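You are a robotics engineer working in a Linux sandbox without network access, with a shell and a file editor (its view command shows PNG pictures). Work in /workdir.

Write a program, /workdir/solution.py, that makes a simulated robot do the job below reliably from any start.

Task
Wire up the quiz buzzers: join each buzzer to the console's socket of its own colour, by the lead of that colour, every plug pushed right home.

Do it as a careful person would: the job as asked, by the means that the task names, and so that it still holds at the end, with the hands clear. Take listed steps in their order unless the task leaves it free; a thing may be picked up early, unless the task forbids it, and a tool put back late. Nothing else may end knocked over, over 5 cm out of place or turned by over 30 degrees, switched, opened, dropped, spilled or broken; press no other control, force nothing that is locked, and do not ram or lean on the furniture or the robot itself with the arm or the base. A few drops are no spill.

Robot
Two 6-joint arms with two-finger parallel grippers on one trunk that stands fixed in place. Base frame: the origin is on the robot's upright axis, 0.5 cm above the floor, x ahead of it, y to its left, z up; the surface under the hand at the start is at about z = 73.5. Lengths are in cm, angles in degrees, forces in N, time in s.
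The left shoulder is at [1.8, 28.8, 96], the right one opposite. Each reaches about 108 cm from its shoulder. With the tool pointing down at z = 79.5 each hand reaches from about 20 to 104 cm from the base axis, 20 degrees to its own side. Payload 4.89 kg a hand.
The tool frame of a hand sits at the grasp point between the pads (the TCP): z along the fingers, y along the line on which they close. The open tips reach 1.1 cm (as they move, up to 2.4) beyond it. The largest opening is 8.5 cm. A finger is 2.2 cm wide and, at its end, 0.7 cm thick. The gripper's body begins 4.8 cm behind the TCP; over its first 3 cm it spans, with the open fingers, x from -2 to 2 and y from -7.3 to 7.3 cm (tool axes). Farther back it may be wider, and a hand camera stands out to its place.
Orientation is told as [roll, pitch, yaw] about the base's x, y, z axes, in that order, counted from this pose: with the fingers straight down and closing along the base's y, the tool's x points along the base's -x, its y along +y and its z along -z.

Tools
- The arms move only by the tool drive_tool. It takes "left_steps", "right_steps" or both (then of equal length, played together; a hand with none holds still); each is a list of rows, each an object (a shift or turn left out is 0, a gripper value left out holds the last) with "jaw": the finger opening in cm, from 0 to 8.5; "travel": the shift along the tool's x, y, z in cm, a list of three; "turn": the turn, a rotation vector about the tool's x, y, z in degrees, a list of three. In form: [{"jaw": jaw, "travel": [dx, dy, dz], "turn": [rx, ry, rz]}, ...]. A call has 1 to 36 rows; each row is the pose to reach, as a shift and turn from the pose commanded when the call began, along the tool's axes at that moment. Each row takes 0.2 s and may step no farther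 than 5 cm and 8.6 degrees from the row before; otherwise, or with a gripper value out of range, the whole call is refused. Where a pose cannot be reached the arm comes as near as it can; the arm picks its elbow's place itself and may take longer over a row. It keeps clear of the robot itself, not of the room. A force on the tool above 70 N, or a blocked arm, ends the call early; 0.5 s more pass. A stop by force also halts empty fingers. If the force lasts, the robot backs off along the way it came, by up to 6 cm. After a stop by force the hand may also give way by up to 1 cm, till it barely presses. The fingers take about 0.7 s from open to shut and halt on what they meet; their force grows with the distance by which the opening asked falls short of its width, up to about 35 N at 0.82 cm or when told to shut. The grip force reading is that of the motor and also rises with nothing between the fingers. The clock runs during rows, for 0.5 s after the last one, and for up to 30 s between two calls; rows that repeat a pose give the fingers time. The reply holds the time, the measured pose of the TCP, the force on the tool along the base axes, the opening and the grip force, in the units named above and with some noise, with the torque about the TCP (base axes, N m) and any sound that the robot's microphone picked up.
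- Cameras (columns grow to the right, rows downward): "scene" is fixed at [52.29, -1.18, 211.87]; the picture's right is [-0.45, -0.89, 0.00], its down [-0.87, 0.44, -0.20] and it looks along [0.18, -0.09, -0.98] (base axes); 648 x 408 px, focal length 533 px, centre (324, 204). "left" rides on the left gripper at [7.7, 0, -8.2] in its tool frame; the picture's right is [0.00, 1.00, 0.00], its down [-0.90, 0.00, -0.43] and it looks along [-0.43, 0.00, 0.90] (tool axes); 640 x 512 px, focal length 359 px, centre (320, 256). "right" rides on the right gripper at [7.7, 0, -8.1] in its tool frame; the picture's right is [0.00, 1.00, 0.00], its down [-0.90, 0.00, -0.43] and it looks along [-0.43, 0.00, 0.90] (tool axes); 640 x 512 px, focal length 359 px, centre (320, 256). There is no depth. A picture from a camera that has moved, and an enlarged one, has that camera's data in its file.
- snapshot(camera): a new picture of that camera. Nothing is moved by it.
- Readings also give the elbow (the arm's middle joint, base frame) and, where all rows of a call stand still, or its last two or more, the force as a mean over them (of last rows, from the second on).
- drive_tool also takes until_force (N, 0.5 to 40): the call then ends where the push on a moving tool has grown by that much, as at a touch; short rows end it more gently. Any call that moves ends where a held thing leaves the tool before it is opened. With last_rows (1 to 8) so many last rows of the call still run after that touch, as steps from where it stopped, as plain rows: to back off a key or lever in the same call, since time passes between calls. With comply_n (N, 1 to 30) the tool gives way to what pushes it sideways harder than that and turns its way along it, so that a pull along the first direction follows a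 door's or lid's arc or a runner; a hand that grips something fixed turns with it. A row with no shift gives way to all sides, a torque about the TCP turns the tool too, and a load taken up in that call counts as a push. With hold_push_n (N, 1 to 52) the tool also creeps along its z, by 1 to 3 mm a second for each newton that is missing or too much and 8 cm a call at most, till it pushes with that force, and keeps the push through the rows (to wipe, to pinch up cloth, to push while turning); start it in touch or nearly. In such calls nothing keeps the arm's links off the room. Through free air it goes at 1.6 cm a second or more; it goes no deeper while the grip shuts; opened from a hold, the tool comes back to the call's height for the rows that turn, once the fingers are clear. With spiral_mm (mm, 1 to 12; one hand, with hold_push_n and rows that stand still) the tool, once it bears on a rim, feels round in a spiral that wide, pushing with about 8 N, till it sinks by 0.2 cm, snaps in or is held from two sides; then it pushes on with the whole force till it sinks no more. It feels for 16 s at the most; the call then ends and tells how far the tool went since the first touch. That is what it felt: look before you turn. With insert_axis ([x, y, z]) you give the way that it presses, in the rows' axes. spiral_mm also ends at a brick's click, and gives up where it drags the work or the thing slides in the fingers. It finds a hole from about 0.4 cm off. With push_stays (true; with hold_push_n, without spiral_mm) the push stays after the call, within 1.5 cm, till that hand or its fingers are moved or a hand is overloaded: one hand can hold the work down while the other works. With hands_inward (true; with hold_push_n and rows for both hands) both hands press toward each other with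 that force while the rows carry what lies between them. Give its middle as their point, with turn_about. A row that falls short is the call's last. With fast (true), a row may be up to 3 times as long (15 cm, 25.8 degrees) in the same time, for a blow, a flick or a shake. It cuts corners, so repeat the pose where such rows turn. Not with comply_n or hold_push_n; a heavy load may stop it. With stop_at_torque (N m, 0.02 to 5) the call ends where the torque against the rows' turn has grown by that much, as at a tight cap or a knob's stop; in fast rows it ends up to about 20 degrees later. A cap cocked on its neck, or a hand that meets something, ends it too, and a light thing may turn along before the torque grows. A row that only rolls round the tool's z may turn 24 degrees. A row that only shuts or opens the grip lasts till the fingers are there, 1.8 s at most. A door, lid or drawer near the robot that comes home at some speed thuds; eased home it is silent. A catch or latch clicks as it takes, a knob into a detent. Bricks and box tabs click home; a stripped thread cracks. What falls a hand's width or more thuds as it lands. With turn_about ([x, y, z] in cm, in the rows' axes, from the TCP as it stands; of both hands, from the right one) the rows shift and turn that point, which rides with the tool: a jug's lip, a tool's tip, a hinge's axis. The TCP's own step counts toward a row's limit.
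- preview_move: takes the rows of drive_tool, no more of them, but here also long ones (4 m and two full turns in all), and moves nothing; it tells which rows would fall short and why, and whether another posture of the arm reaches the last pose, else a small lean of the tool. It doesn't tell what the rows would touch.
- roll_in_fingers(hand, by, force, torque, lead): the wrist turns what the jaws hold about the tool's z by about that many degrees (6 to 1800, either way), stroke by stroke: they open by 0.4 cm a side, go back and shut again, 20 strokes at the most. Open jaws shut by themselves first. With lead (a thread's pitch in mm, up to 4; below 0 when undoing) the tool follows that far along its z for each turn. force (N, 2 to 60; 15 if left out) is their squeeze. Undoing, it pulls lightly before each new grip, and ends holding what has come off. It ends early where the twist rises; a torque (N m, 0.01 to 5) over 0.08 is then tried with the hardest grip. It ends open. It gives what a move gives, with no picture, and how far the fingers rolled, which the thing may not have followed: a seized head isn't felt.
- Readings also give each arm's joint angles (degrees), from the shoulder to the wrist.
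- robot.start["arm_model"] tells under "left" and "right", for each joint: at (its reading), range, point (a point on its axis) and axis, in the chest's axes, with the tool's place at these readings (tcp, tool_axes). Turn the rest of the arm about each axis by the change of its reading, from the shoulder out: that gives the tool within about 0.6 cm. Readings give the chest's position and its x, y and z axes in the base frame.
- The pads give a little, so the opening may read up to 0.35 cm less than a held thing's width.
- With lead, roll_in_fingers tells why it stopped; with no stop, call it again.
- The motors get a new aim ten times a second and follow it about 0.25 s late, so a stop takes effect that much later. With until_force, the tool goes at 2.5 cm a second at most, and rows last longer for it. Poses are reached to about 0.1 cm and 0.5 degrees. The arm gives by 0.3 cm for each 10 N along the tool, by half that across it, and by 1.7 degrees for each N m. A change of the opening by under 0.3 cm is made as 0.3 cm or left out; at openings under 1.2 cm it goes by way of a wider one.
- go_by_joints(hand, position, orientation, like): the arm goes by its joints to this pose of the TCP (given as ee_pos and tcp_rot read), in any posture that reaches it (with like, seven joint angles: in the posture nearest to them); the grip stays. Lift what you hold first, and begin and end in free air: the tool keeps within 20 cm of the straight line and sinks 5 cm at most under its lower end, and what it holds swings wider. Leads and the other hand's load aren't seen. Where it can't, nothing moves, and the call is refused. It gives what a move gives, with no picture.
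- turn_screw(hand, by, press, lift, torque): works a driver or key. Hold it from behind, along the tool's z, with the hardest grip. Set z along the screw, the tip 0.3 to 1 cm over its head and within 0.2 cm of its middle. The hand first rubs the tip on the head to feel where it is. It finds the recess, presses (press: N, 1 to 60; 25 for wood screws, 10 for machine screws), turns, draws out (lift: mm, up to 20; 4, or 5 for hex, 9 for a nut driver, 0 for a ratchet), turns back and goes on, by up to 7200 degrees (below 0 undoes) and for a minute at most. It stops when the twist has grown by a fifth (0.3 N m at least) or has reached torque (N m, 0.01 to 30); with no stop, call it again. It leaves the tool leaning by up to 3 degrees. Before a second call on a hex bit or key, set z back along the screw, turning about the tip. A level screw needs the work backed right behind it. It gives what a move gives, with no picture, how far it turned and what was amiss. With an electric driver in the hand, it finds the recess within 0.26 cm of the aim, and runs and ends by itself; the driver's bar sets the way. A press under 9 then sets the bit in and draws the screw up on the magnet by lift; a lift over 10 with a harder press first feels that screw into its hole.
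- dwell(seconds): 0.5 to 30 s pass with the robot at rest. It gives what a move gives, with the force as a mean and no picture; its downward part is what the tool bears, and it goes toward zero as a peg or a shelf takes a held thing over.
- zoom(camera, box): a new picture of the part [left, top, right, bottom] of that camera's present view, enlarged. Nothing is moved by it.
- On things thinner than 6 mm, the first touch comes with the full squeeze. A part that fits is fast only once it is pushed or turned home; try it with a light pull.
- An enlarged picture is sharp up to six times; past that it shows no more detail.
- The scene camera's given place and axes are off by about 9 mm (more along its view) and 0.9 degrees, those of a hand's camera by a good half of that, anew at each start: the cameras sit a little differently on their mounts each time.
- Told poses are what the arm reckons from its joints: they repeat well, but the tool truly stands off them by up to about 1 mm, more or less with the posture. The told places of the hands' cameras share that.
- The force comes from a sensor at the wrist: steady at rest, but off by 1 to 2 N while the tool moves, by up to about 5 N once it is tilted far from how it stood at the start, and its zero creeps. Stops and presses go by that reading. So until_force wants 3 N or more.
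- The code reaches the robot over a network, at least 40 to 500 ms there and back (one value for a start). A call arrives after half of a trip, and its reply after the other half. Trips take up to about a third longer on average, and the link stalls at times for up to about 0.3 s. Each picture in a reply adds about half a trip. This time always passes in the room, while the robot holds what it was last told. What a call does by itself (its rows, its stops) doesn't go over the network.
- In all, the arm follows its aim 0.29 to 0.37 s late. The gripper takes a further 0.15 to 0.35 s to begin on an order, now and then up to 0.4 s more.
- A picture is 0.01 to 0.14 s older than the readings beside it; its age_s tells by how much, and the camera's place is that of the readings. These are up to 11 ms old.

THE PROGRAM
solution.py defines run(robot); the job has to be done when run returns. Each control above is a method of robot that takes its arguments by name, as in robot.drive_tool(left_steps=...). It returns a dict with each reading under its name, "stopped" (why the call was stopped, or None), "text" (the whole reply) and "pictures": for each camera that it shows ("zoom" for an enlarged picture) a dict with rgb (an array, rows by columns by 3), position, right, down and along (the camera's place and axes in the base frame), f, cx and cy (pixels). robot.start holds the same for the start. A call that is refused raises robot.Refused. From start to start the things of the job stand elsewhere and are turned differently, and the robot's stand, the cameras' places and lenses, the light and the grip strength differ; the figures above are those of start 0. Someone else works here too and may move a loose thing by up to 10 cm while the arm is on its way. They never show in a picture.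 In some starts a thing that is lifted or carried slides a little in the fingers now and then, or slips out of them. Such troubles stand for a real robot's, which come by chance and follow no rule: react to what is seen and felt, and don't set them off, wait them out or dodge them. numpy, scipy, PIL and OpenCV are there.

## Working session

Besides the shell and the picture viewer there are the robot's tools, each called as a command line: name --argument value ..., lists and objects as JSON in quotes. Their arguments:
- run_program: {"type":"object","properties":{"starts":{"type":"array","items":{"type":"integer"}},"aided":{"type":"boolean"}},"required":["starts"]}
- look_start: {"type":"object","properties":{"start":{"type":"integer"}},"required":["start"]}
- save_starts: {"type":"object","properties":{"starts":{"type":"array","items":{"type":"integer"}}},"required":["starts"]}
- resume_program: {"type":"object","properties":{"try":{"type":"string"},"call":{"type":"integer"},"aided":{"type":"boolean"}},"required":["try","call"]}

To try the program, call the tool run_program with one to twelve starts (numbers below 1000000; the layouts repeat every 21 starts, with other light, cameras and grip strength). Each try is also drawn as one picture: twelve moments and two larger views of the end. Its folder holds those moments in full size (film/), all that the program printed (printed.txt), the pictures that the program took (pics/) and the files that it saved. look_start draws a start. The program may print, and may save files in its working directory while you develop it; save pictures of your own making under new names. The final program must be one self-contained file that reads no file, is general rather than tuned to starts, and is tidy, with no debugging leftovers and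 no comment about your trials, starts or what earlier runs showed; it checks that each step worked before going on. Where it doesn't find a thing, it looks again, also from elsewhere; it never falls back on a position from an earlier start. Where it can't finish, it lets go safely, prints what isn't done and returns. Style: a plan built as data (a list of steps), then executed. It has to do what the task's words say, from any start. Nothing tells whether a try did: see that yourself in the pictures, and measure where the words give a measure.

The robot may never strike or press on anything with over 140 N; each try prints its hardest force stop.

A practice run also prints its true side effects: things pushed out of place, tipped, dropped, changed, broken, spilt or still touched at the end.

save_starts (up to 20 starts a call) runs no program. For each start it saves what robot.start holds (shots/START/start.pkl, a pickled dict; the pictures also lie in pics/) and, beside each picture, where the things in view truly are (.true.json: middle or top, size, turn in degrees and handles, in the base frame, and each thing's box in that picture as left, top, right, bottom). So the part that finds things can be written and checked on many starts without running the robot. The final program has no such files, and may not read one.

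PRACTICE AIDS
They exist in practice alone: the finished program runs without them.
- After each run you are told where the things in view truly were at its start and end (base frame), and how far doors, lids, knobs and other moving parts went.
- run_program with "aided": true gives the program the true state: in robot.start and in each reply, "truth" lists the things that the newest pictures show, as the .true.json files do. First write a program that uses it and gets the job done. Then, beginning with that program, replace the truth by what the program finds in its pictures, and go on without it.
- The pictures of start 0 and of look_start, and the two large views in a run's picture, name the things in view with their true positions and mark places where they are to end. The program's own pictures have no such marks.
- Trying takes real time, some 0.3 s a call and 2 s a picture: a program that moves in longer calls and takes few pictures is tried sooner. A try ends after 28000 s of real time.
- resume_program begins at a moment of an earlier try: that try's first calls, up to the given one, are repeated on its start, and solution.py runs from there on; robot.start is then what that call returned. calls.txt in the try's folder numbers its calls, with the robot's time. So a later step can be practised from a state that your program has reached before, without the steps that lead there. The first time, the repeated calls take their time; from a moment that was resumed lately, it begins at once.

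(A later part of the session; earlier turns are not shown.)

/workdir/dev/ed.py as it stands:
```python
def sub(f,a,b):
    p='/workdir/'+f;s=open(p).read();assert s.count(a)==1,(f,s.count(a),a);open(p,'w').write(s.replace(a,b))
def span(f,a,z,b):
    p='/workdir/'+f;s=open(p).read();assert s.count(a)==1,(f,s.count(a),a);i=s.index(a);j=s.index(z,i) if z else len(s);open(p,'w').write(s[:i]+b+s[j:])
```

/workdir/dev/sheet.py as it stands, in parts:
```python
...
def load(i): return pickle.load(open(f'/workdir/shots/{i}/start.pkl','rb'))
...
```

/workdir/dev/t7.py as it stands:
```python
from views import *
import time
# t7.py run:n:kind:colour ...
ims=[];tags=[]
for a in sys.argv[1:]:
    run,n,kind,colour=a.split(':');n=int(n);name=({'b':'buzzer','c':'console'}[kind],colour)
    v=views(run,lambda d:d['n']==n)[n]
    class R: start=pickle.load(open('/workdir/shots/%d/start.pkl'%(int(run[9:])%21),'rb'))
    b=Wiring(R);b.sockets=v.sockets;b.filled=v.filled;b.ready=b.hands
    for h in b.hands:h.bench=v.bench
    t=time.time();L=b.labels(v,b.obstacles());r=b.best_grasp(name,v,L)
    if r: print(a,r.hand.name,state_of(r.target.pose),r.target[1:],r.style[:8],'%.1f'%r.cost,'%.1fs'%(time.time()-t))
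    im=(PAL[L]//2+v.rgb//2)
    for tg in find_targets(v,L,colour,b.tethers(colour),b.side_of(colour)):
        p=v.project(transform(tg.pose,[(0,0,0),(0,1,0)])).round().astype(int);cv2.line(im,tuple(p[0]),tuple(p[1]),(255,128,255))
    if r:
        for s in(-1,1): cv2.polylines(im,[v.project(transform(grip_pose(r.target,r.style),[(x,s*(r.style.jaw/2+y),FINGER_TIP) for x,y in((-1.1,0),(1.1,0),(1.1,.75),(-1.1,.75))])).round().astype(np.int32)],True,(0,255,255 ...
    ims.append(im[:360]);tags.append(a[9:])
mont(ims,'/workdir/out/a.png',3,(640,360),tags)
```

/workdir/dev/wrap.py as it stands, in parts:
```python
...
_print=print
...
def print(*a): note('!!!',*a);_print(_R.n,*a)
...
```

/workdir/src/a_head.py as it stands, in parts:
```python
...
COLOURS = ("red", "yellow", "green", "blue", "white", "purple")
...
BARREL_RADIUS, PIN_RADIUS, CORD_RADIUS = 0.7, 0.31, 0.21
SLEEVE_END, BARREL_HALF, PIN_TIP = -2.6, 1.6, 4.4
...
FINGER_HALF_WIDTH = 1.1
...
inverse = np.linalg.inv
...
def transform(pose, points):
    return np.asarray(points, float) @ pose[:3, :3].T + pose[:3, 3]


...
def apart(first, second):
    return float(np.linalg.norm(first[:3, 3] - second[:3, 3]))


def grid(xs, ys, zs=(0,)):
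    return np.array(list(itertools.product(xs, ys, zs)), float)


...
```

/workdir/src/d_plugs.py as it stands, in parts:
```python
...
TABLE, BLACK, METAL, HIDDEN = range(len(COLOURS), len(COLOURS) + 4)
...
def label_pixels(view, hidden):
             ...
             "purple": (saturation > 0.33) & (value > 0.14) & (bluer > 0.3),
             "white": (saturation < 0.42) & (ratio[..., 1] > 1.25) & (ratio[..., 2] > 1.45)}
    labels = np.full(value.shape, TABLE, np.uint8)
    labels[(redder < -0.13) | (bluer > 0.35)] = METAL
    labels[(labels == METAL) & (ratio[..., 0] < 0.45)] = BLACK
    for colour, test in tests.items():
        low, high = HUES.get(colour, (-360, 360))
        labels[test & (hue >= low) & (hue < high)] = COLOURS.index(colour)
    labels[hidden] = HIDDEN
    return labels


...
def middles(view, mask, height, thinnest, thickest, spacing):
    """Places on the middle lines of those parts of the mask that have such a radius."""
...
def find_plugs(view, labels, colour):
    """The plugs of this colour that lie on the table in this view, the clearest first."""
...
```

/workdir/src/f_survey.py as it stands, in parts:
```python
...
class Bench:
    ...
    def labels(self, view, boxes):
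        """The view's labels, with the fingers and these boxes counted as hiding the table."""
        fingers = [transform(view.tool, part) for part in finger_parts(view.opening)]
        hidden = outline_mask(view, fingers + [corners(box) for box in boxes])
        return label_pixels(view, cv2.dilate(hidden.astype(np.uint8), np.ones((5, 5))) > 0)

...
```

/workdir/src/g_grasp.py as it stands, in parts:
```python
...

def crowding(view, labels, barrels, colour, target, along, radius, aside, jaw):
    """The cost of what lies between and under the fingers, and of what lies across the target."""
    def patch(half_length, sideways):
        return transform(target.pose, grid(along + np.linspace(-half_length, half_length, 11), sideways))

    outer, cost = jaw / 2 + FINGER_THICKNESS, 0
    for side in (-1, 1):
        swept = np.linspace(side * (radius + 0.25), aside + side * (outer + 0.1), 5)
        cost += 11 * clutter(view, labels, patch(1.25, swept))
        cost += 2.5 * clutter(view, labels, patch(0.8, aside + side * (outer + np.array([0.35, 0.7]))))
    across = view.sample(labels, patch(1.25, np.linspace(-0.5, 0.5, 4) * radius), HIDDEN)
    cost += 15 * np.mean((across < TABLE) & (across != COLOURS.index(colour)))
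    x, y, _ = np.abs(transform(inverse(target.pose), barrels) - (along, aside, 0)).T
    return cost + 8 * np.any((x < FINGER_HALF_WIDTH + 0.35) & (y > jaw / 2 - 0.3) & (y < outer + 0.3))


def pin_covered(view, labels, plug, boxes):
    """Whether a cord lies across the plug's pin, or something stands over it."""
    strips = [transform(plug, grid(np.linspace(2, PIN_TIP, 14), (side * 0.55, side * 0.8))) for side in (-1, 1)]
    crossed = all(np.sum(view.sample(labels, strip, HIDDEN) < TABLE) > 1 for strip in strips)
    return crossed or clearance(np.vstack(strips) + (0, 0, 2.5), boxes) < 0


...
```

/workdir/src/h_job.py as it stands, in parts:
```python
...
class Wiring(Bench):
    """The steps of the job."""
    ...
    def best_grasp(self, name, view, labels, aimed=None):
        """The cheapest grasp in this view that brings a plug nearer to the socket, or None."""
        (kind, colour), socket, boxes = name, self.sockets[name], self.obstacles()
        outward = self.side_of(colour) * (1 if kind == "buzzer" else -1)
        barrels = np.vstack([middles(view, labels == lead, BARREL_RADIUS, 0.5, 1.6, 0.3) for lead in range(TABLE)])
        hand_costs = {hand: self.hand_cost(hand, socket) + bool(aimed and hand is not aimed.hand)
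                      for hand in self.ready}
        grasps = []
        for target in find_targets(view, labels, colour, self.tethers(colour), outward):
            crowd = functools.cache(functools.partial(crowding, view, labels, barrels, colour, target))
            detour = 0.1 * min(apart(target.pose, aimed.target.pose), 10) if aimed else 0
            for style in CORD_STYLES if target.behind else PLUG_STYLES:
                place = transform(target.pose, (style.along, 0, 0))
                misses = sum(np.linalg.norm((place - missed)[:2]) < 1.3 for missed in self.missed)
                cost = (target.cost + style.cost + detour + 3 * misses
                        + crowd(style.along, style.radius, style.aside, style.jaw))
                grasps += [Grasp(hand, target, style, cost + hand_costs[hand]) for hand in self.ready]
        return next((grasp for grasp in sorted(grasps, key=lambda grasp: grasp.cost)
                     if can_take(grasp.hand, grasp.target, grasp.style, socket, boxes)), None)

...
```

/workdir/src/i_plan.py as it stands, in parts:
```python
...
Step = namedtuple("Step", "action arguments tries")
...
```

View /workdir/out/a.png

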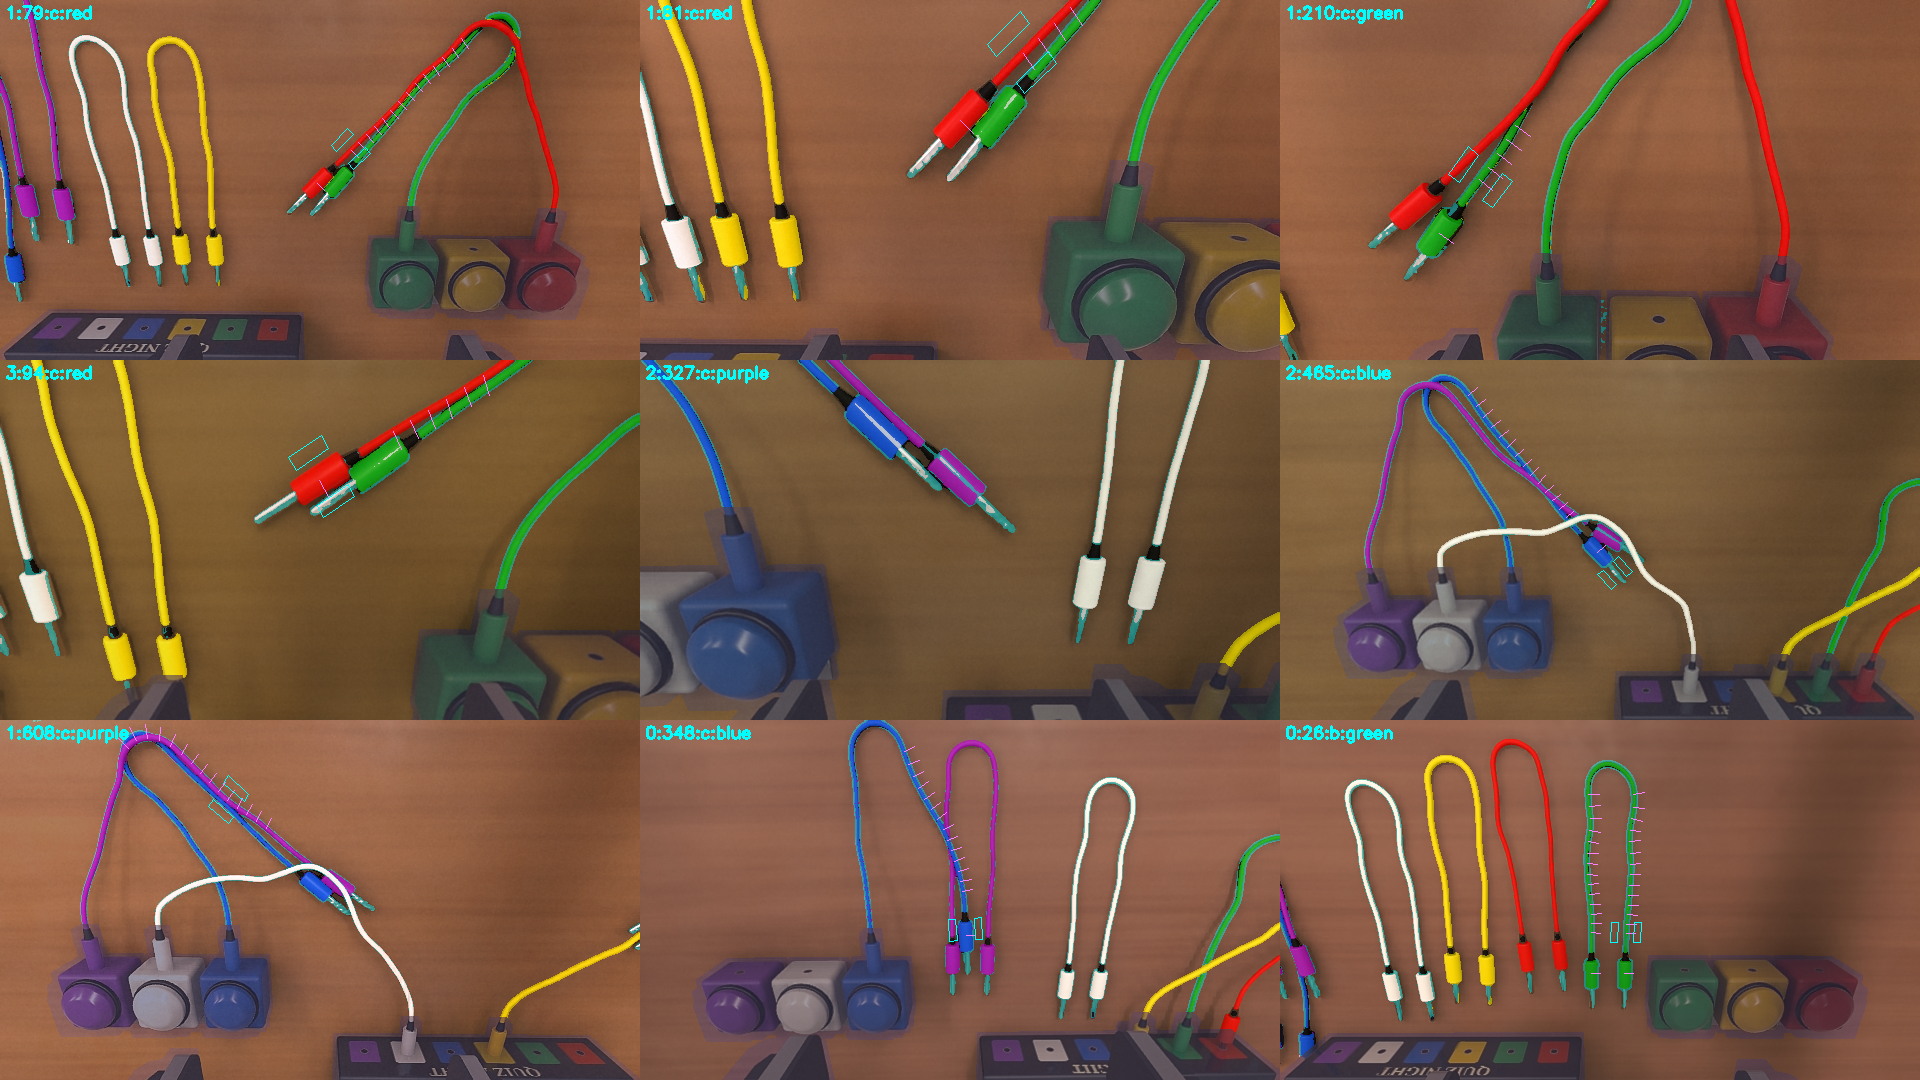

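```bash
cd /workdir/dev && python3 - <<'EOF'
from ed import *
sub('src/d_plugs.py','''    labels[hidden] = HIDDEN
''','''    glint = (value > 0.5) & ((labels >= TABLE) | (labels == COLOURS.index("white")))
    for lead in range(TABLE):
        closed = cv2.morphologyEx(np.uint8(labels == lead), cv2.MORPH_CLOSE, np.ones((5, 5)))
        labels[glint & (closed > 0)] = lead
    labels[hidden] = HIDDEN
''')
sub('src/g_grasp.py','def crowding(view, labels, barrels,','def crowding(view, labels, plugs,')
span('src/g_grasp.py','    x, y, _ = np.abs(','def pin_covered','''    axis = grid(np.linspace(SLEEVE_END + 0.4, PIN_TIP - 0.2, 17), (0,))
    margin = np.where(abs(axis[:, 0]) < BARREL_HALF, 0.5, 0.2)
    for plug in plugs:
        if apart(plug.pose, target.pose) > 0.5:
            x, y, _ = np.abs(transform(inverse(target.pose) @ plug.pose, axis) - (along, aside, 0)).T
            cost += 8 * np.any((x < FINGER_HALF_WIDTH + 0.2) & (y < outer + margin))
    return cost


''')
sub('src/h_job.py','barrels = np.vstack([middles(view, labels == lead, BARREL_RADIUS, 0.5, 1.6, 0.3) for lead in range(TABLE)])','plugs = [plug for lead in COLOURS for plug in find_plugs(view, labels, lead)]')
sub('src/h_job.py','labels, barrels, colour','labels, plugs, colour')
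EOF
python3 t7.py 010_start1:81:c:red 010_start1:210:c:green 010_start3:94:c:red 010_start2:327:c:purple 010_start2:465:c:blue 010_start0:348:c:blue
cat > var.py <<'EOF'
_plan=wiring_plan
def wiring_plan(sockets):
    global OVER_THE_LEADS,SLOPE
    k=_KEYS.get(round(_R.start['left_ee_pos'][0],1),0)
    OVER_THE_LEADS,SLOPE=((18,1),(14,1),(18,9),(22,1.5))[k%4]
    p=_plan(sockets);p=p[:7] if k<4 else p[7:14]
    _print('variant',k,OVER_THE_LEADS,SLOPE)
    return p+[Step(Wiring.withdraw,[],1)]
EOF
python3 - <<'EOF' >> var.py
import pickle
print('_KEYS=',{round(float(pickle.load(open(f'/workdir/shots/{i}/start.pkl','rb'))['left_ee_pos'][0]),1):k for k,i in enumerate((1,3,4,7,0,2,5,6))})
EOF
tail -1 var.py; sh mk.sh dev/var.py
```

```text
010_start1:81:c:red left [-19.85  20.82   0.21   0.   -47.74] (5.6, 1.1) (False, 0, 0.21, 0, 1.7, 0, 0, 0) 9.1 0.2s
010_start1:210:c:green left [-17.98  21.28   0.21   0.   -40.51] (4.6, 0.9) (False, 0, 0.21, 0, 1.7, 0, 0, 0) 8.6 0.1s
010_start3:94:c:red left [-23.34  21.21   0.21   0.   -60.56] (6.6, 1.3) (False, 0, 0.21, 0, 1.7, 0, 0, 0) 9.2 0.2s
010_start2:327:c:purple left [-15.28 -13.9    0.7   -0.    48.58] (0, 0) (False, 1.3, 0.7, 0, 1.9, 10, 0, 0) 5.4 0.2s
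010_start2:465:c:blue left [-15.14 -17.29   0.7   -0.    41.43] (0, 0) (False, 3.0, 0.31, -0.25, 1.4, 0, 0, 0) 6.6 0.2s
010_start0:348:c:blue right [-20.97 -17.81   0.21  -0.    18.96] (8.6, 1.7000000000000002) (False, 0, 0.21, 0, 1.7, 0, 0, 0) 6.6 0.2s
_KEYS= {44.3: 0, 62.9: 1, 55.2: 2, 54.2: 3, 54.6: 4, 52.2: 5, 52.4: 6, 55.9: 7}
```

run_program --starts '[1,3,4,7,0,2,5,6]' --aided true

```text
start 1: the program ran to its end; ended at 447 s after 162 calls; force stops 0; side effects: none; picture: runs/011_start1/film.png
truly, at the start (base frame, cm): red lead middle [63.2, 35.0, 73.6]; red jack plug middle [74.7, 39.4, 74.0], turned -78.0 degrees; red jack plug middle [75.5, 35.9, 74.0], turned -78.0 degrees; yellow lead middle [66.4, 28.4, 73.6]; yellow jack plug middle [78.0, 32.7, 74.0], turned -78.0 degrees; yellow jack plug middle [78.8, 29.2, 74.0], turned -78.0 degrees; green lead middle [57.1, 42.8, 73.6]; green jack plug middle [69.1, 45.8, 74.0], turned -84.0 degrees; green jack plug middle [69.5, 42.3, 74.0], turned -84.0 degrees; blue lead middle [73.1, 9.1, 73.6]; blue jack plug middle [85.4, 11.2, 74.0], turned -89.0 degrees; blue jack plug middle [85.4, 7.6, 74.0], turned -89.0 degrees; white lead middle [68.1, 21.7, 73.6]; white jack plug middle [79.6, 26.2, 74.0], turned -77.0 degrees; white jack plug middle [80.4, 22.7, 74.0], turned -77.0 degrees; purple lead middle [64.6, 13.7, 73.6]
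truly, at the end (base frame, cm): red lead middle [68.0, 49.5, 76.2]; red jack plug middle [67.9, 64.6, 76.5], turned -77.0 degrees; red jack plug middle [83.6, 40.3, 76.5], turned -78.0 degrees; yellow lead middle [70.4, 42.3, 76.1]; yellow jack plug middle [69.4, 58.0, 76.5], turned -77.0 degrees; yellow jack plug middle [85.7, 30.9, 76.5], turned -78.0 degrees; green lead middle [68.3, 39.1, 74.9]; green jack plug middle [70.9, 51.4, 76.5], turned -77.0 degrees; green jack plug middle [84.7, 35.6, 76.5], turned -77.0 degrees; blue lead middle [73.1, 9.1, 73.6]; blue jack plug middle [85.4, 11.2, 74.0], turned -89.0 degrees; blue jack plug middle [85.4, 7.6, 74.0], turned -89.0 degrees; white lead middle [68.1, 21.6, 73.6]; white jack plug middle [79.6, 26.2, 74.0], turned -77.0 degrees; white jack plug middle [80.4, 22.7, 74.0], turned -77.0 degrees; purple lead middle [64.6, 13.7, 73.6]
variant 0 18 1
146 connect console yellow - the plug is not home
162 Not home: blue buzzer plug, blue console plug, white buzzer plug, white console plug, purple buzzer plug, purple console plug

start 3: the program ran to its end; ended at 628 s after 203 calls; force stops 0; side effects: none; picture: runs/011_start3/film.png
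truly, at the start (base frame, cm): red lead middle [69.9, 3.2, 74.9]; red jack plug middle [82.2, 3.2, 75.3], turned -98.0 degrees; red jack plug middle [81.7, -0.3, 75.3], turned -98.0 degrees; yellow lead middle [71.4, -4.4, 74.9]; yellow jack plug middle [83.8, -4.5, 75.3], turned -99.0 degrees; yellow jack plug middle [83.2, -8.0, 75.3], turned -99.0 degrees; green lead middle [73.9, 10.9, 74.9]; green jack plug middle [86.3, 10.1, 75.3], turned -102.0 degrees; green jack plug middle [85.5, 6.6, 75.3], turned -102.0 degrees; blue lead middle [78.3, -25.1, 74.9]; blue jack plug middle [89.4, -30.3, 75.3], turned -123.0 degrees; blue jack plug middle [87.6, -33.4, 75.3], turned -124.0 degrees; white lead middle [65.8, -10.9, 74.9]; white jack plug middle [78.2, -11.3, 75.3], turned -100.0 degrees; white jack plug middle [77.5, -14.8, 75.3], turned -100.0 degrees; purple lead middle [71.0, -18.2, 75.1]
truly, at the end (base frame, cm): red lead middle [80.4, 15.4, 77.3]; red jack plug middle [86.1, 29.4, 77.8], turned -99.0 degrees; red jack plug middle [91.7, 1.0, 77.8], turned -100.0 degrees; yellow lead middle [80.3, 7.6, 77.5]; yellow jack plug middle [85.1, 22.6, 77.8], turned -99.0 degrees; yellow jack plug middle [90.2, -8.5, 77.8], turned -99.0 degrees; green lead middle [77.0, 5.6, 76.2]; green jack plug middle [84.0, 15.9, 77.8], turned -99.0 degrees; green jack plug middle [91.0, -3.8, 77.8], turned -99.0 degrees; blue lead middle [78.3, -25.1, 74.9]; blue jack plug middle [89.4, -30.3, 75.3], turned -123.0 degrees; blue jack plug middle [87.6, -33.4, 75.3], turned -124.0 degrees; white lead middle [65.8, -10.9, 74.9]; white jack plug middle [78.2, -11.3, 75.3], turned -100.0 degrees; white jack plug middle [77.5, -14.8, 75.3], turned -100.0 degrees; purple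 lead middle [71.0, -18.2, 75.1]
variant 1 14 1
143 connect console yellow - no plug was found that can be taken
147 connect console yellow - no plug was found that can be taken
151 connect console yellow - no plug was found that can be taken
155 connect console yellow - no plug was found that can be taken
170 connect console yellow - no plug was found that can be taken
174 connect console yellow - no plug was found that can be taken
203 Not home: blue buzzer plug, blue console plug, white buzzer plug, white console plug, purple buzzer plug, purple console plug

start 4: the program ran to its end; ended at 491 s after 157 calls; force stops 0; side effects: none; picture: runs/011_start4/film.png
truly, at the start (base frame, cm): red lead middle [67.1, -14.6, 74.5]; red jack plug middle [79.5, -14.7, 74.9], turned -99.0 degrees; red jack plug middle [78.9, -18.3, 74.9], turned -99.0 degrees; yellow lead middle [66.5, -20.8, 74.5]; yellow jack plug middle [78.8, -22.1, 74.9], turned -105.0 degrees; yellow jack plug middle [77.9, -25.6, 74.9], turned -105.0 degrees; green lead middle [71.0, -6.9, 74.5]; green jack plug middle [83.3, -8.5, 74.9], turned -106.0 degrees; green jack plug middle [82.3, -11.9, 74.9], turned -106.0 degrees; blue lead middle [73.2, -48.9, 78.2]; blue jack plug middle [84.2, -49.9, 74.9], turned -106.0 degrees; blue jack plug middle [83.2, -53.4, 74.9], turned -106.0 degrees; white lead middle [64.3, -27.2, 74.5]; white jack plug middle [76.6, -29.0, 74.9], turned -107.0 degrees; white jack plug middle [75.6, -32.4, 74.9], turned -107.0 degrees; purple lead middle [59.4, -36.8, 74.5]
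truly, at the end (base frame, cm): red lead middle [77.6, -2.1, 77.1]; red jack plug middle [84.4, 11.3, 77.4], turned -104.0 degrees; red jack plug middle [87.2, -17.5, 77.4], turned -105.0 degrees; yellow lead middle [76.4, -9.6, 77.0]; yellow jack plug middle [82.7, 4.7, 77.4], turned -104.0 degrees; yellow jack plug middle [84.8, -26.8, 77.4], turned -105.0 degrees; green lead middle [73.0, -11.5, 75.8]; green jack plug middle [81.0, -1.8, 77.4], turned -104.0 degrees; green jack plug middle [86.0, -22.1, 77.4], turned -105.0 degrees; blue lead middle [73.2, -48.9, 78.2]; blue jack plug middle [84.2, -49.9, 74.9], turned -106.0 degrees; blue jack plug middle [83.2, -53.4, 74.9], turned -106.0 degrees; white lead middle [64.3, -27.2, 74.5]; white jack plug middle [76.6, -29.0, 74.9], turned -107.0 degrees; white jack plug middle [75.6, -32.4, 74.9], turned -107.0 degrees; purple lead middle [59.4, -36.8, 74.5]
variant 2 18 9
157 Not home: blue buzzer plug, blue console plug, white buzzer plug, white console plug, purple buzzer plug, purple console plug

start 7: the program ran to its end; ended at 525 s after 150 calls; force stops 0; side effects: none; picture: runs/011_start7/film.png
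truly, at the start (base frame, cm): red lead middle [71.8, -1.5, 73.6]; red jack plug middle [84.2, -2.3, 74.0], turned -102.0 degrees; red jack plug middle [83.4, -5.8, 74.0], turned -102.0 degrees; yellow lead middle [67.3, -6.5, 73.6]; yellow jack plug middle [79.5, -8.5, 74.0], turned -108.0 degrees; yellow jack plug middle [78.4, -12.0, 74.0], turned -108.0 degrees; green lead middle [71.1, 5.7, 73.6]; green jack plug middle [83.5, 4.8, 74.0], turned -103.0 degrees; green jack plug middle [82.7, 1.3, 74.0], turned -103.0 degrees; blue lead middle [63.3, -28.4, 73.6]; blue jack plug middle [75.7, -29.4, 74.0], turned -103.0 degrees; blue jack plug middle [74.9, -32.9, 74.0], turned -103.0 degrees; white lead middle [66.1, -14.3, 73.6]; white jack plug middle [78.4, -15.7, 74.0], turned -105.0 degrees; white jack plug middle [77.5, -19.1, 74.0], turned -105.0 degrees; purple lead middle [64.4, -21.7, 73.6]
truly, at the end (base frame, cm): red lead middle [78.7, 10.9, 76.2]; red jack plug middle [84.8, 24.7, 76.5], turned -101.0 degrees; red jack plug middle [89.2, -3.9, 76.5], turned -102.0 degrees; yellow lead middle [78.0, 3.3, 76.1]; yellow jack plug middle [83.4, 18.0, 76.5], turned -101.0 degrees; yellow jack plug middle [87.3, -13.3, 76.5], turned -102.0 degrees; green lead middle [74.7, 1.3, 74.9]; green jack plug middle [82.1, 11.4, 76.5], turned -101.0 degrees; green jack plug middle [88.3, -8.6, 76.5], turned -102.0 degrees; blue lead middle [63.3, -28.4, 73.6]; blue jack plug middle [75.7, -29.4, 74.0], turned -103.0 degrees; blue jack plug middle [74.9, -32.9, 74.0], turned -103.0 degrees; white lead middle [66.1, -14.3, 73.6]; white jack plug middle [78.4, -15.7, 74.0], turned -105.0 degrees; white jack plug middle [77.5, -19.1, 74.0], turned -105.0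 degrees; purple lead middle [64.4, -21.7, 73.6]
variant 3 22 1.5
95 connect console green - no plug was found that can be taken
150 Not home: blue buzzer plug, blue console plug, white buzzer plug, white console plug, purple buzzer plug, purple console plug

start 0: the program ran to its end; ended at 463 s after 157 calls; force stops 0; side effects: none; picture: runs/011_start0/film.png
truly, at the start (base frame, cm): red lead middle [69.7, -0.8, 73.8]; red jack plug middle [82.1, -0.7, 74.2], turned -98.0 degrees; red jack plug middle [81.6, -4.3, 74.2], turned -98.0 degrees; yellow lead middle [69.8, -7.4, 73.8]; yellow jack plug middle [82.1, -8.9, 74.2], turned -105.0 degrees; yellow jack plug middle [81.1, -12.3, 74.2], turned -105.0 degrees; green lead middle [73.3, 6.3, 73.8]; green jack plug middle [85.7, 5.5, 74.2], turned -102.0 degrees; green jack plug middle [85.0, 2.0, 74.2], turned -102.0 degrees; blue lead middle [74.7, -30.0, 73.9]; blue jack plug middle [86.8, -33.1, 74.2], turned -120.0 degrees; blue jack plug middle [85.0, -36.2, 74.2], turned -120.0 degrees; white lead middle [70.3, -15.0, 73.8]; white jack plug middle [82.7, -16.1, 74.2], turned -103.0 degrees; white jack plug middle [81.8, -19.6, 74.2], turned -103.0 degrees; purple lead middle [64.7, -27.1, 73.8]
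truly, at the end (base frame, cm): red lead middle [69.7, -0.8, 73.8]; red jack plug middle [82.1, -0.7, 74.2], turned -98.0 degrees; red jack plug middle [81.6, -4.3, 74.2], turned -98.0 degrees; yellow lead middle [69.8, -7.4, 73.8]; yellow jack plug middle [82.1, -8.9, 74.2], turned -105.0 degrees; yellow jack plug middle [81.1, -12.3, 74.2], turned -105.0 degrees; green lead middle [73.3, 6.3, 73.8]; green jack plug middle [85.7, 5.5, 74.2], turned -102.0 degrees; green jack plug middle [85.0, 2.0, 74.2], turned -102.0 degrees; blue lead middle [71.5, -24.6, 75.0]; blue jack plug middle [87.9, -17.6, 76.7], turned -102.0 degrees; blue jack plug middle [73.3, -38.2, 76.7], turned -102.0 degrees; white lead middle [70.7, -30.2, 75.6]; white jack plug middle [86.9, -22.3, 76.7], turned -102.0 degrees; white jack plug middle [71.8, -44.8, 76.7], turned -103.0 degrees; purple lead middle [70.1, -36.2, 76.0]
variant 4 18 1
157 Not home: red buzzer plug, red console plug, yellow buzzer plug, yellow console plug, green buzzer plug, green console plug

start 2: the program ran to its end; ended at 485 s after 146 calls; force stops 0; side effects: none; picture: runs/011_start2/film.png
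truly, at the start (base frame, cm): red lead middle [67.5, 26.8, 75.3]; red jack plug middle [79.7, 29.3, 75.6], turned -84.0 degrees; red jack plug middle [79.8, 25.6, 75.6], turned -89.0 degrees; yellow lead middle [70.1, 19.6, 75.2]; yellow jack plug middle [82.3, 21.7, 75.6], turned -89.0 degrees; yellow jack plug middle [82.3, 18.1, 75.6], turned -89.0 degrees; green lead middle [75.0, 31.3, 75.2]; green jack plug middle [85.5, 37.7, 75.6], turned -68.0 degrees; green jack plug middle [87.1, 34.4, 75.6], turned -68.0 degrees; blue lead middle [70.6, -2.6, 75.2]; blue jack plug middle [82.6, 0.5, 75.6], turned -83.0 degrees; blue jack plug middle [83.0, -3.0, 75.6], turned -83.0 degrees; white lead middle [69.8, 11.9, 75.2]; white jack plug middle [81.9, 14.3, 75.6], turned -87.0 degrees; white jack plug middle [82.1, 10.8, 75.6], turned -87.0 degrees; purple lead middle [71.2, 4.8, 75.2]
truly, at the end (base frame, cm): red lead middle [67.5, 26.8, 75.3]; red jack plug middle [79.7, 29.3, 75.6], turned -84.0 degrees; red jack plug middle [79.8, 25.6, 75.6], turned -89.0 degrees; yellow lead middle [70.1, 19.6, 75.2]; yellow jack plug middle [82.3, 21.7, 75.6], turned -89.0 degrees; yellow jack plug middle [82.3, 18.1, 75.6], turned -89.0 degrees; green lead middle [75.0, 31.3, 75.2]; green jack plug middle [85.5, 37.7, 75.6], turned -68.0 degrees; green jack plug middle [87.1, 34.4, 75.6], turned -68.0 degrees; blue lead middle [76.0, 3.6, 76.5]; blue jack plug middle [89.6, 14.9, 78.1], turned -85.0 degrees; blue jack plug middle [81.7, -9.1, 78.1], turned -85.0 degrees; white lead middle [76.9, -2.2, 77.1]; white jack plug middle [90.0, 10.1, 78.1], turned -85.0 degrees; white jack plug middle [82.3, -15.9, 78.1], turned -85.0 degrees; purple lead middle [78.1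, -8.1, 77.5]
variant 5 14 1
146 Not home: red buzzer plug, red console plug, yellow buzzer plug, yellow console plug, green buzzer plug, green console plug

start 5: the program ran to its end; ended at 540 s after 186 calls; force stops 0; side effects: none; picture: runs/011_start5/film.png
truly, at the start (base frame, cm): red lead middle [65.7, 6.6, 75.0]; red jack plug middle [77.6, 9.6, 75.4], turned -84.0 degrees; red jack plug middle [78.0, 6.0, 75.4], turned -84.0 degrees; yellow lead middle [68.1, 1.1, 75.0]; yellow jack plug middle [81.0, 2.1, 75.4], turned -92.0 degrees; yellow jack plug middle [79.5, -1.5, 75.4], turned -89.0 degrees; green lead middle [82.4, 16.8, 75.0]; green jack plug middle [93.3, 23.0, 75.4], turned -78.0 degrees; green jack plug middle [94.0, 19.5, 75.4], turned -78.0 degrees; blue lead middle [76.0, -18.9, 75.1]; blue jack plug middle [88.3, -20.6, 75.4], turned -104.0 degrees; blue jack plug middle [87.3, -23.9, 75.4], turned -108.0 degrees; white lead middle [65.9, -5.4, 75.0]; white jack plug middle [77.9, -4.7, 75.4], turned -96.0 degrees; white jack plug middle [78.2, -8.5, 75.4], turned -99.0 degrees; purple lead middle [71.3, -15.0, 75.1]
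truly, at the end (base frame, cm): red lead middle [65.7, 6.6, 75.0]; red jack plug middle [77.6, 9.6, 75.4], turned -84.0 degrees; red jack plug middle [78.0, 6.0, 75.4], turned -84.0 degrees; yellow lead middle [68.1, 1.1, 75.0]; yellow jack plug middle [81.0, 2.1, 75.4], turned -92.0 degrees; yellow jack plug middle [79.5, -1.5, 75.4], turned -89.0 degrees; green lead middle [82.4, 16.8, 75.0]; green jack plug middle [93.3, 23.0, 75.4], turned -78.0 degrees; green jack plug middle [94.0, 19.5, 75.4], turned -78.0 degrees; blue lead middle [75.0, -16.6, 76.2]; blue jack plug middle [88.9, -5.4, 77.8], turned -89.0 degrees; blue jack plug middle [79.3, -28.7, 77.8], turned -89.0 degrees; white lead middle [75.4, -20.6, 77.0]; white jack plug middle [89.0, -10.2, 77.8], turned -89.0 degrees; white jack plug middle [79.4, -35.5, 77.8], turned -89.0 degrees; purple lead middle [75.7, -27.5, 77.2]
variant 6 18 9
98 connect buzzer purple - the plug does not come to lie in the open
186 Not home: red buzzer plug, red console plug, yellow buzzer plug, yellow console plug, green buzzer plug, green console plug

start 6: the program ran to its end; ended at 507 s after 154 calls; force stops 0; side effects: none; picture: runs/011_start6/film.png
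truly, at the start (base frame, cm): red lead middle [70.0, -11.4, 75.1]; red jack plug middle [82.4, -10.5, 75.5], turned -95.0 degrees; red jack plug middle [82.1, -14.1, 75.5], turned -95.0 degrees; yellow lead middle [69.7, -16.8, 75.1]; yellow jack plug middle [82.1, -17.7, 75.5], turned -103.0 degrees; yellow jack plug middle [81.3, -21.2, 75.5], turned -103.0 degrees; green lead middle [72.9, -2.7, 75.1]; green jack plug middle [85.2, -3.6, 75.5], turned -103.0 degrees; green jack plug middle [84.4, -7.1, 75.5], turned -103.0 degrees; blue lead middle [65.4, -37.2, 75.1]; blue jack plug middle [77.7, -38.7, 75.5], turned -105.0 degrees; blue jack plug middle [76.7, -42.1, 75.5], turned -105.0 degrees; white lead middle [68.4, -23.7, 75.1]; white jack plug middle [80.8, -24.9, 75.5], turned -104.0 degrees; white jack plug middle [79.9, -28.3, 75.5], turned -104.0 degrees; purple lead middle [68.0, -30.4, 75.1]
truly, at the end (base frame, cm): red lead middle [70.0, -11.4, 75.1]; red jack plug middle [82.4, -10.5, 75.5], turned -95.0 degrees; red jack plug middle [82.1, -14.1, 75.5], turned -95.0 degrees; yellow lead middle [69.7, -16.8, 75.1]; yellow jack plug middle [82.1, -17.7, 75.5], turned -103.0 degrees; yellow jack plug middle [81.3, -21.2, 75.5], turned -103.0 degrees; green lead middle [72.9, -2.7, 75.1]; green jack plug middle [85.2, -3.6, 75.5], turned -103.0 degrees; green jack plug middle [84.4, -7.1, 75.5], turned -103.0 degrees; blue lead middle [70.8, -33.4, 76.4]; blue jack plug middle [87.2, -26.8, 78.0], turned -103.0 degrees; blue jack plug middle [72.3, -47.2, 78.0], turned -103.0 degrees; white lead middle [69.9, -39.2, 77.0]; white jack plug middle [86.1, -31.5, 78.0], turned -103.0 degrees; white jack plug middle [70.8, -53.9, 78.0], turned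 -103.0 degrees; purple lead middle [69.2, -45.2, 77.4]
variant 7 22 1.5
154 Not home: red buzzer plug, red console plug, yellow buzzer plug, yellow console plug, green buzzer plug, green console plug
```

```bash
cd /workdir; wc -l src/*.py; cat src/a_head.py src/b_hand.py
```

```text
  159 src/a_head.py
  153 src/b_hand.py
  152 src/c_sockets.py
  240 src/d_plugs.py
   81 src/e_room.py
   79 src/f_survey.py
  152 src/g_grasp.py
  309 src/h_job.py
   46 src/i_plan.py
 1371 total
"""Wire up the quiz buzzers: each lead joins a buzzer to the console socket of its colour.

Lengths are in cm, angles in degrees, forces in N.  Poses are 4 x 4 matrices in the bench
frame: its origin is on the table under the middle of the console's row of sockets, x points
into the sockets, y to the left, z up.  A plug's frame sits in the middle of its barrel, with
x toward the tip of its pin.
"""
import copy
import functools
import itertools
from collections import Counter, namedtuple

import cv2
import numpy as np
from scipy.optimize import least_squares
from scipy.spatial.transform import Rotation

COLOURS = ("red", "yellow", "green", "blue", "white", "purple")

# The things.
TABLE_ROUGHLY = 74.0
SOCKET_HEIGHT = 3.2
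CONSOLE_PITCH = 4.8
WORK_AREA = ((-33, -52, 0), (11, 52, 9))
BARREL_RADIUS, PIN_RADIUS, CORD_RADIUS = 0.7, 0.31, 0.21
SLEEVE_END, BARREL_HALF, PIN_TIP = -2.6, 1.6, 4.4
CORD_LENGTH = 35
SEATED = 1.4                # from the middle of a plug that is home to the mouth of its socket

# The robot.
FINGER_TIP = 2.45           # beyond the TCP, with the jaws nearly shut
FINGER_HALF_WIDTH = 1.1
FINGER_THICKNESS = 0.75
JAW_OPEN = 8.5
TRAVEL_HEIGHT = 12.5
REACH_SPARE = 1.5           # an arm is kept this far from full stretch
WRIST_TURN = 115
ARM_GIVE = 0.017            # cm for each newton
TOUCH, TUG = 4, 7           # forces that end an approach, and a carry


class Failed(Exception):
    """A step did not work out; it may be tried again."""


# ---------------------------------------------------------------- geometry

def frame(position=(0, 0, 0), roll=0, pitch=0, yaw=0):
    pose = np.eye(4)
    pose[:3, :3] = Rotation.from_euler("xyz", [roll, pitch, yaw], degrees=True).as_matrix()
    pose[:3, 3] = position
    return pose


inverse = np.linalg.inv
FINGERS_DOWN = np.diag([-1.0, 1.0, -1.0, 1.0])


def transform(pose, points):
    return np.asarray(points, float) @ pose[:3, :3].T + pose[:3, 3]


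def shifted(pose, by):
    return frame(by) @ pose


def unit(vectors):
    return vectors / np.linalg.norm(vectors, axis=-1, keepdims=True)


def heading(vector):
    return float(np.degrees(np.arctan2(vector[1], vector[0])))


def turn_of(pose):
    return Rotation.from_matrix(pose[:3, :3]).as_rotvec(degrees=True)


def between(start, end, stride, swing=7.0):
    """Evenly spaced poses after start, up to and including end."""
    travel, turn = end[:3, 3] - start[:3, 3], turn_of(inverse(start) @ end)
    count = int(max(np.linalg.norm(travel) / stride, np.linalg.norm(turn) / swing)) + 1
    poses = []
    for part in np.arange(1, count + 1) / count:
        pose = shifted(start, travel * part)
        pose[:3, :3] = start[:3, :3] @ Rotation.from_rotvec(turn * part, degrees=True).as_matrix()
        poses.append(pose)
    return poses


def through(poses, stride):
    return [pose for leg in zip(poses, poses[1:]) for pose in between(*leg, stride)]


def apart(first, second):
    return float(np.linalg.norm(first[:3, 3] - second[:3, 3]))


def grid(xs, ys, zs=(0,)):
    return np.array(list(itertools.product(xs, ys, zs)), float)


def corners(box):
    return grid(*zip(*box))


def smoothed(rgb):
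    return cv2.GaussianBlur(rgb.astype(np.float32), (0, 0), 0.7)


class View:
    """A picture and the pose of its camera (x right, y down, z along the view)."""

    def __init__(self, picture):
        self.rgb = np.ascontiguousarray(picture["rgb"], np.uint8)
        self.focal = picture["f"]
        self.centre = np.array([picture["cx"], picture["cy"]]) - 0.5
        axes = np.stack([picture[name] for name in ("right", "down", "along")], axis=1)
        self.told = frame(picture["position"])
        self.told[:3, :3] = Rotation.from_matrix(axes).as_matrix()
        self.camera = self.told
        self.tool = self.opening = None
        self.smooth = smoothed(self.rgb)

    @property
    def eye(self):
        return self.camera[:3, 3]

    def within(self, pose):
        """The same view, told in the frame of this pose."""
        view = copy.copy(self)
        view.camera = inverse(pose) @ self.camera
        return view

    def project(self, points):
        local = (np.asarray(points) - self.eye) @ self.camera[:3, :3]
        return self.centre + self.focal * local[..., :2] / np.maximum(local[..., 2:], 0.5)

    def rays(self, pixels):
        flat = (np.asarray(pixels, float) - self.centre) / self.focal
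        return flat @ self.camera[:3, :2].T + self.camera[:3, 2]

    def on_plane(self, pixels, level, axis=2):
        """Where the pixels' rays meet the plane on which this coordinate has this value."""
        rays = self.rays(pixels)
        return self.eye + rays * ((level - self.eye[axis]) / rays[..., axis])[..., None]

    def scale(self, points):
        """Pixels per cm at these points."""
        return self.focal / ((np.asarray(points) - self.eye) @ self.camera[:3, 2])

    def sample(self, image, points, outside=0):
        """The image's values at these points: blended for floats, the nearest for labels."""
        pixels = self.project(points).astype(np.float32)
        mode = cv2.INTER_LINEAR if image.dtype == np.float32 else cv2.INTER_NEAREST
        values = cv2.remap(image, pixels.reshape(len(pixels), -1, 2), None, mode, borderValue=outside)
        return values.reshape(pixels.shape[:-1] + image.shape[2:])


# ---------------------------------------------------------------- a hand

class Hand:
    """One arm with its gripper and camera, driven in the bench frame."""

    def __init__(self, robot, name):
        self.robot, self.name = robot, name
        self.side = 1 if name == "left" else -1
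        self.reply = robot.start
        self.bench = np.eye(4)      # the bench frame in the base frame, as this arm has it
        self.fix = np.eye(4)        # the true camera in the told camera's frame
        self.first_view = View(robot.start["pictures"][name])
        self.mount = inverse(self.pose) @ self.first_view.told
        self.held = None            # the plug that the hand carries, in the tool frame
        self.rest = frame((50, 36 * self.side, TABLE_ROUGHLY + 32)) @ FINGERS_DOWN
        self.parked = False
        self.wary = False           # a cord may hang on the hand since it was down among them
        self.boxes = []             # the fixed things
        model = robot.start["arm_model"][name]
        joints, axes = np.array(model["point"]), np.array(model["axis"])
        self.shoulder = joints[0] + robot.start["chest position"]
        self.links = sum(np.linalg.norm(np.cross(joints[b] - joints[a], axes[1]))
                         for a, b in ((0, 3), (3, 4)))
        self.sideways = (joints[6] - joints[0]) @ axes[1]
        self.wrist = abs((joints[6] - joints[5]) @ axes[5])
        self.length = abs((model["tcp"] - joints[5]) @ axes[6])

    def reading(self, what):
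        return self.reply[f"{self.name}_{what}"]

    @property
    def pose(self):
        told = frame(self.reading("ee_pos"), *self.reading("tcp_rot")) @ FINGERS_DOWN
        return inverse(self.bench) @ told

    @property
    def force(self):
        return np.asarray(self.reading("force"), float) @ self.bench[:3, :3]

    @property
    def opening(self):
        return self.reading("gripper_width")

    def spare(self, pose):
        """How far the arm is from full stretch with the tool at this pose."""
        pose = self.bench @ pose
        wrist = pose[:3, 3] - self.length * pose[:3, 2] - self.shoulder
        out = np.sqrt(max(wrist[0] ** 2 + wrist[1] ** 2 - self.sideways ** 2, 1.0))
        plane = frame(yaw=heading(wrist) - heading((out, self.sideways)))[:3, :3]
        link = self.wrist * unit(np.cross(plane[:, 1], -pose[:3, 2])) @ plane
        return self.links - np.hypot(out - link[0], wrist[2] - link[2])

    def reaches(self, pose):
        return self.spare(pose) >= REACH_SPARE

    def drive(self, rows, **options):
        self.parked = False
        try:
            self.reply = self.robot.drive_tool(**{f"{self.name}_steps": rows}, **options)
        except self.robot.Refused as refusal:
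            raise Failed(f"a move was refused: {refusal}") from refusal
        return self.reply["stopped"]

    def move(self, *waypoints, stride=4.0, jaw=None, **options):
        """Go through the waypoints in straight lines; gives why it stopped early, or None."""
        origin = self.pose
        poses = through((origin,) + waypoints, stride)
        grip = {} if jaw is None else {"jaw": jaw}
        for first in range(0, len(poses), 36):
            batch = poses[first:first + 36]
            steps = [inverse(origin) @ pose for pose in batch]
            rows = [{"travel": step[:3, 3].tolist(), "turn": turn_of(step).tolist(), **grip}
                    for step in steps]
            if self.drive(rows, **options):
                break
            origin = batch[-1]
        return self.reply["stopped"]

    def feel(self, *waypoints, force=TOUCH):
        """Move in short rows and stop at a touch; gives how far the tool is from the end."""
        self.move(*waypoints, stride=0.5, until_force=force)
        return apart(self.pose, waypoints[-1])

    def travel(self, *waypoints, jaw=None):
        """Rise above the things on the table, then move.

        Where a cord holds the hand back, it returns and steps aside before it tries again.
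        """
        for swerve in (0, 0, 70, -70, 180, 0):
            start = self.pose
            rise = max(TRAVEL_HEIGHT - start[2, 3], 0)
            risen = start @ frame((0, 0, rise / start[2, 2]))
            self.wary |= rise > 5.5
            guard = {"until_force": TUG} if self.wary else {}
            caught_low = rise > 0.5 and self.move(risen, **guard)
            if not caught_low and not self.move(*waypoints, jaw=jaw, **guard):
                self.wary &= self.pose[2, 3] < 22
                return
            aside = frame(yaw=heading(self.force) + swerve)[:3, 0] * (2 if rise > 0.5 else 6)
            self.move(*([] if caught_low else [risen]), start, stride=1.0)
            if room_for(shifted(start, aside), self.opening, self.boxes) > 0.3:
                self.feel(shifted(start, aside))
        raise Failed(f"the {self.name} arm was stopped on its way")

    def grip(self, opening):
        self.drive([{"jaw": opening}])

    def release(self):
        self.grip(float(np.clip(self.opening + 0.8, 1.3, JAW_OPEN)))
        self.held = None

    def park(self):
        if not self.parked:
            self.travel(inverse(self.bench) @ self.rest)
            self.parked = True

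    def look(self, closely_at=None):
        if closely_at is None:
            picture = self.robot.snapshot(camera=self.name)["pictures"][self.name]
        else:
            lens = copy.copy(self.first_view)
            lens.camera = self.pose @ self.mount @ self.fix
            size = np.array(lens.rgb.shape[1::-1])
            part = size * 3 // 8
            corner = np.clip(lens.project(closely_at) - part / 2, 0, size - part).astype(int)
            box = np.r_[corner, corner + part].tolist()
            picture = self.robot.zoom(camera=self.name, box=box)["pictures"]["zoom"]
        view = View(picture)
        view.opening = self.opening
        return self.place(view)

    def place(self, view):
        """Set a view of this hand's camera in the bench frame."""
        view.camera = inverse(self.bench) @ view.told @ self.fix
        view.tool = inverse(self.bench) @ view.told @ inverse(self.mount)
        return view

    def viewpoint(self, target, distance, yaw=0, tilt=0, above=10):
        """A tool pose that shows the target so many degrees above the picture's middle.

        Where the arm falls short, it is moved toward the shoulder.
        """
        pose = frame(target, pitch=-tilt, yaw=yaw) @ FINGERS_DOWN
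        camera = pose @ self.mount @ self.fix @ frame(roll=above)
        pose = shifted(pose, target - transform(camera, (0, 0, distance)))
        inward = unit((transform(inverse(self.bench), self.shoulder) - pose[:3, 3]) * (1, 1, 0))
        for _ in range(60):
            if self.reaches(pose):
                break
            pose = shifted(pose, inward)
        return pose
```

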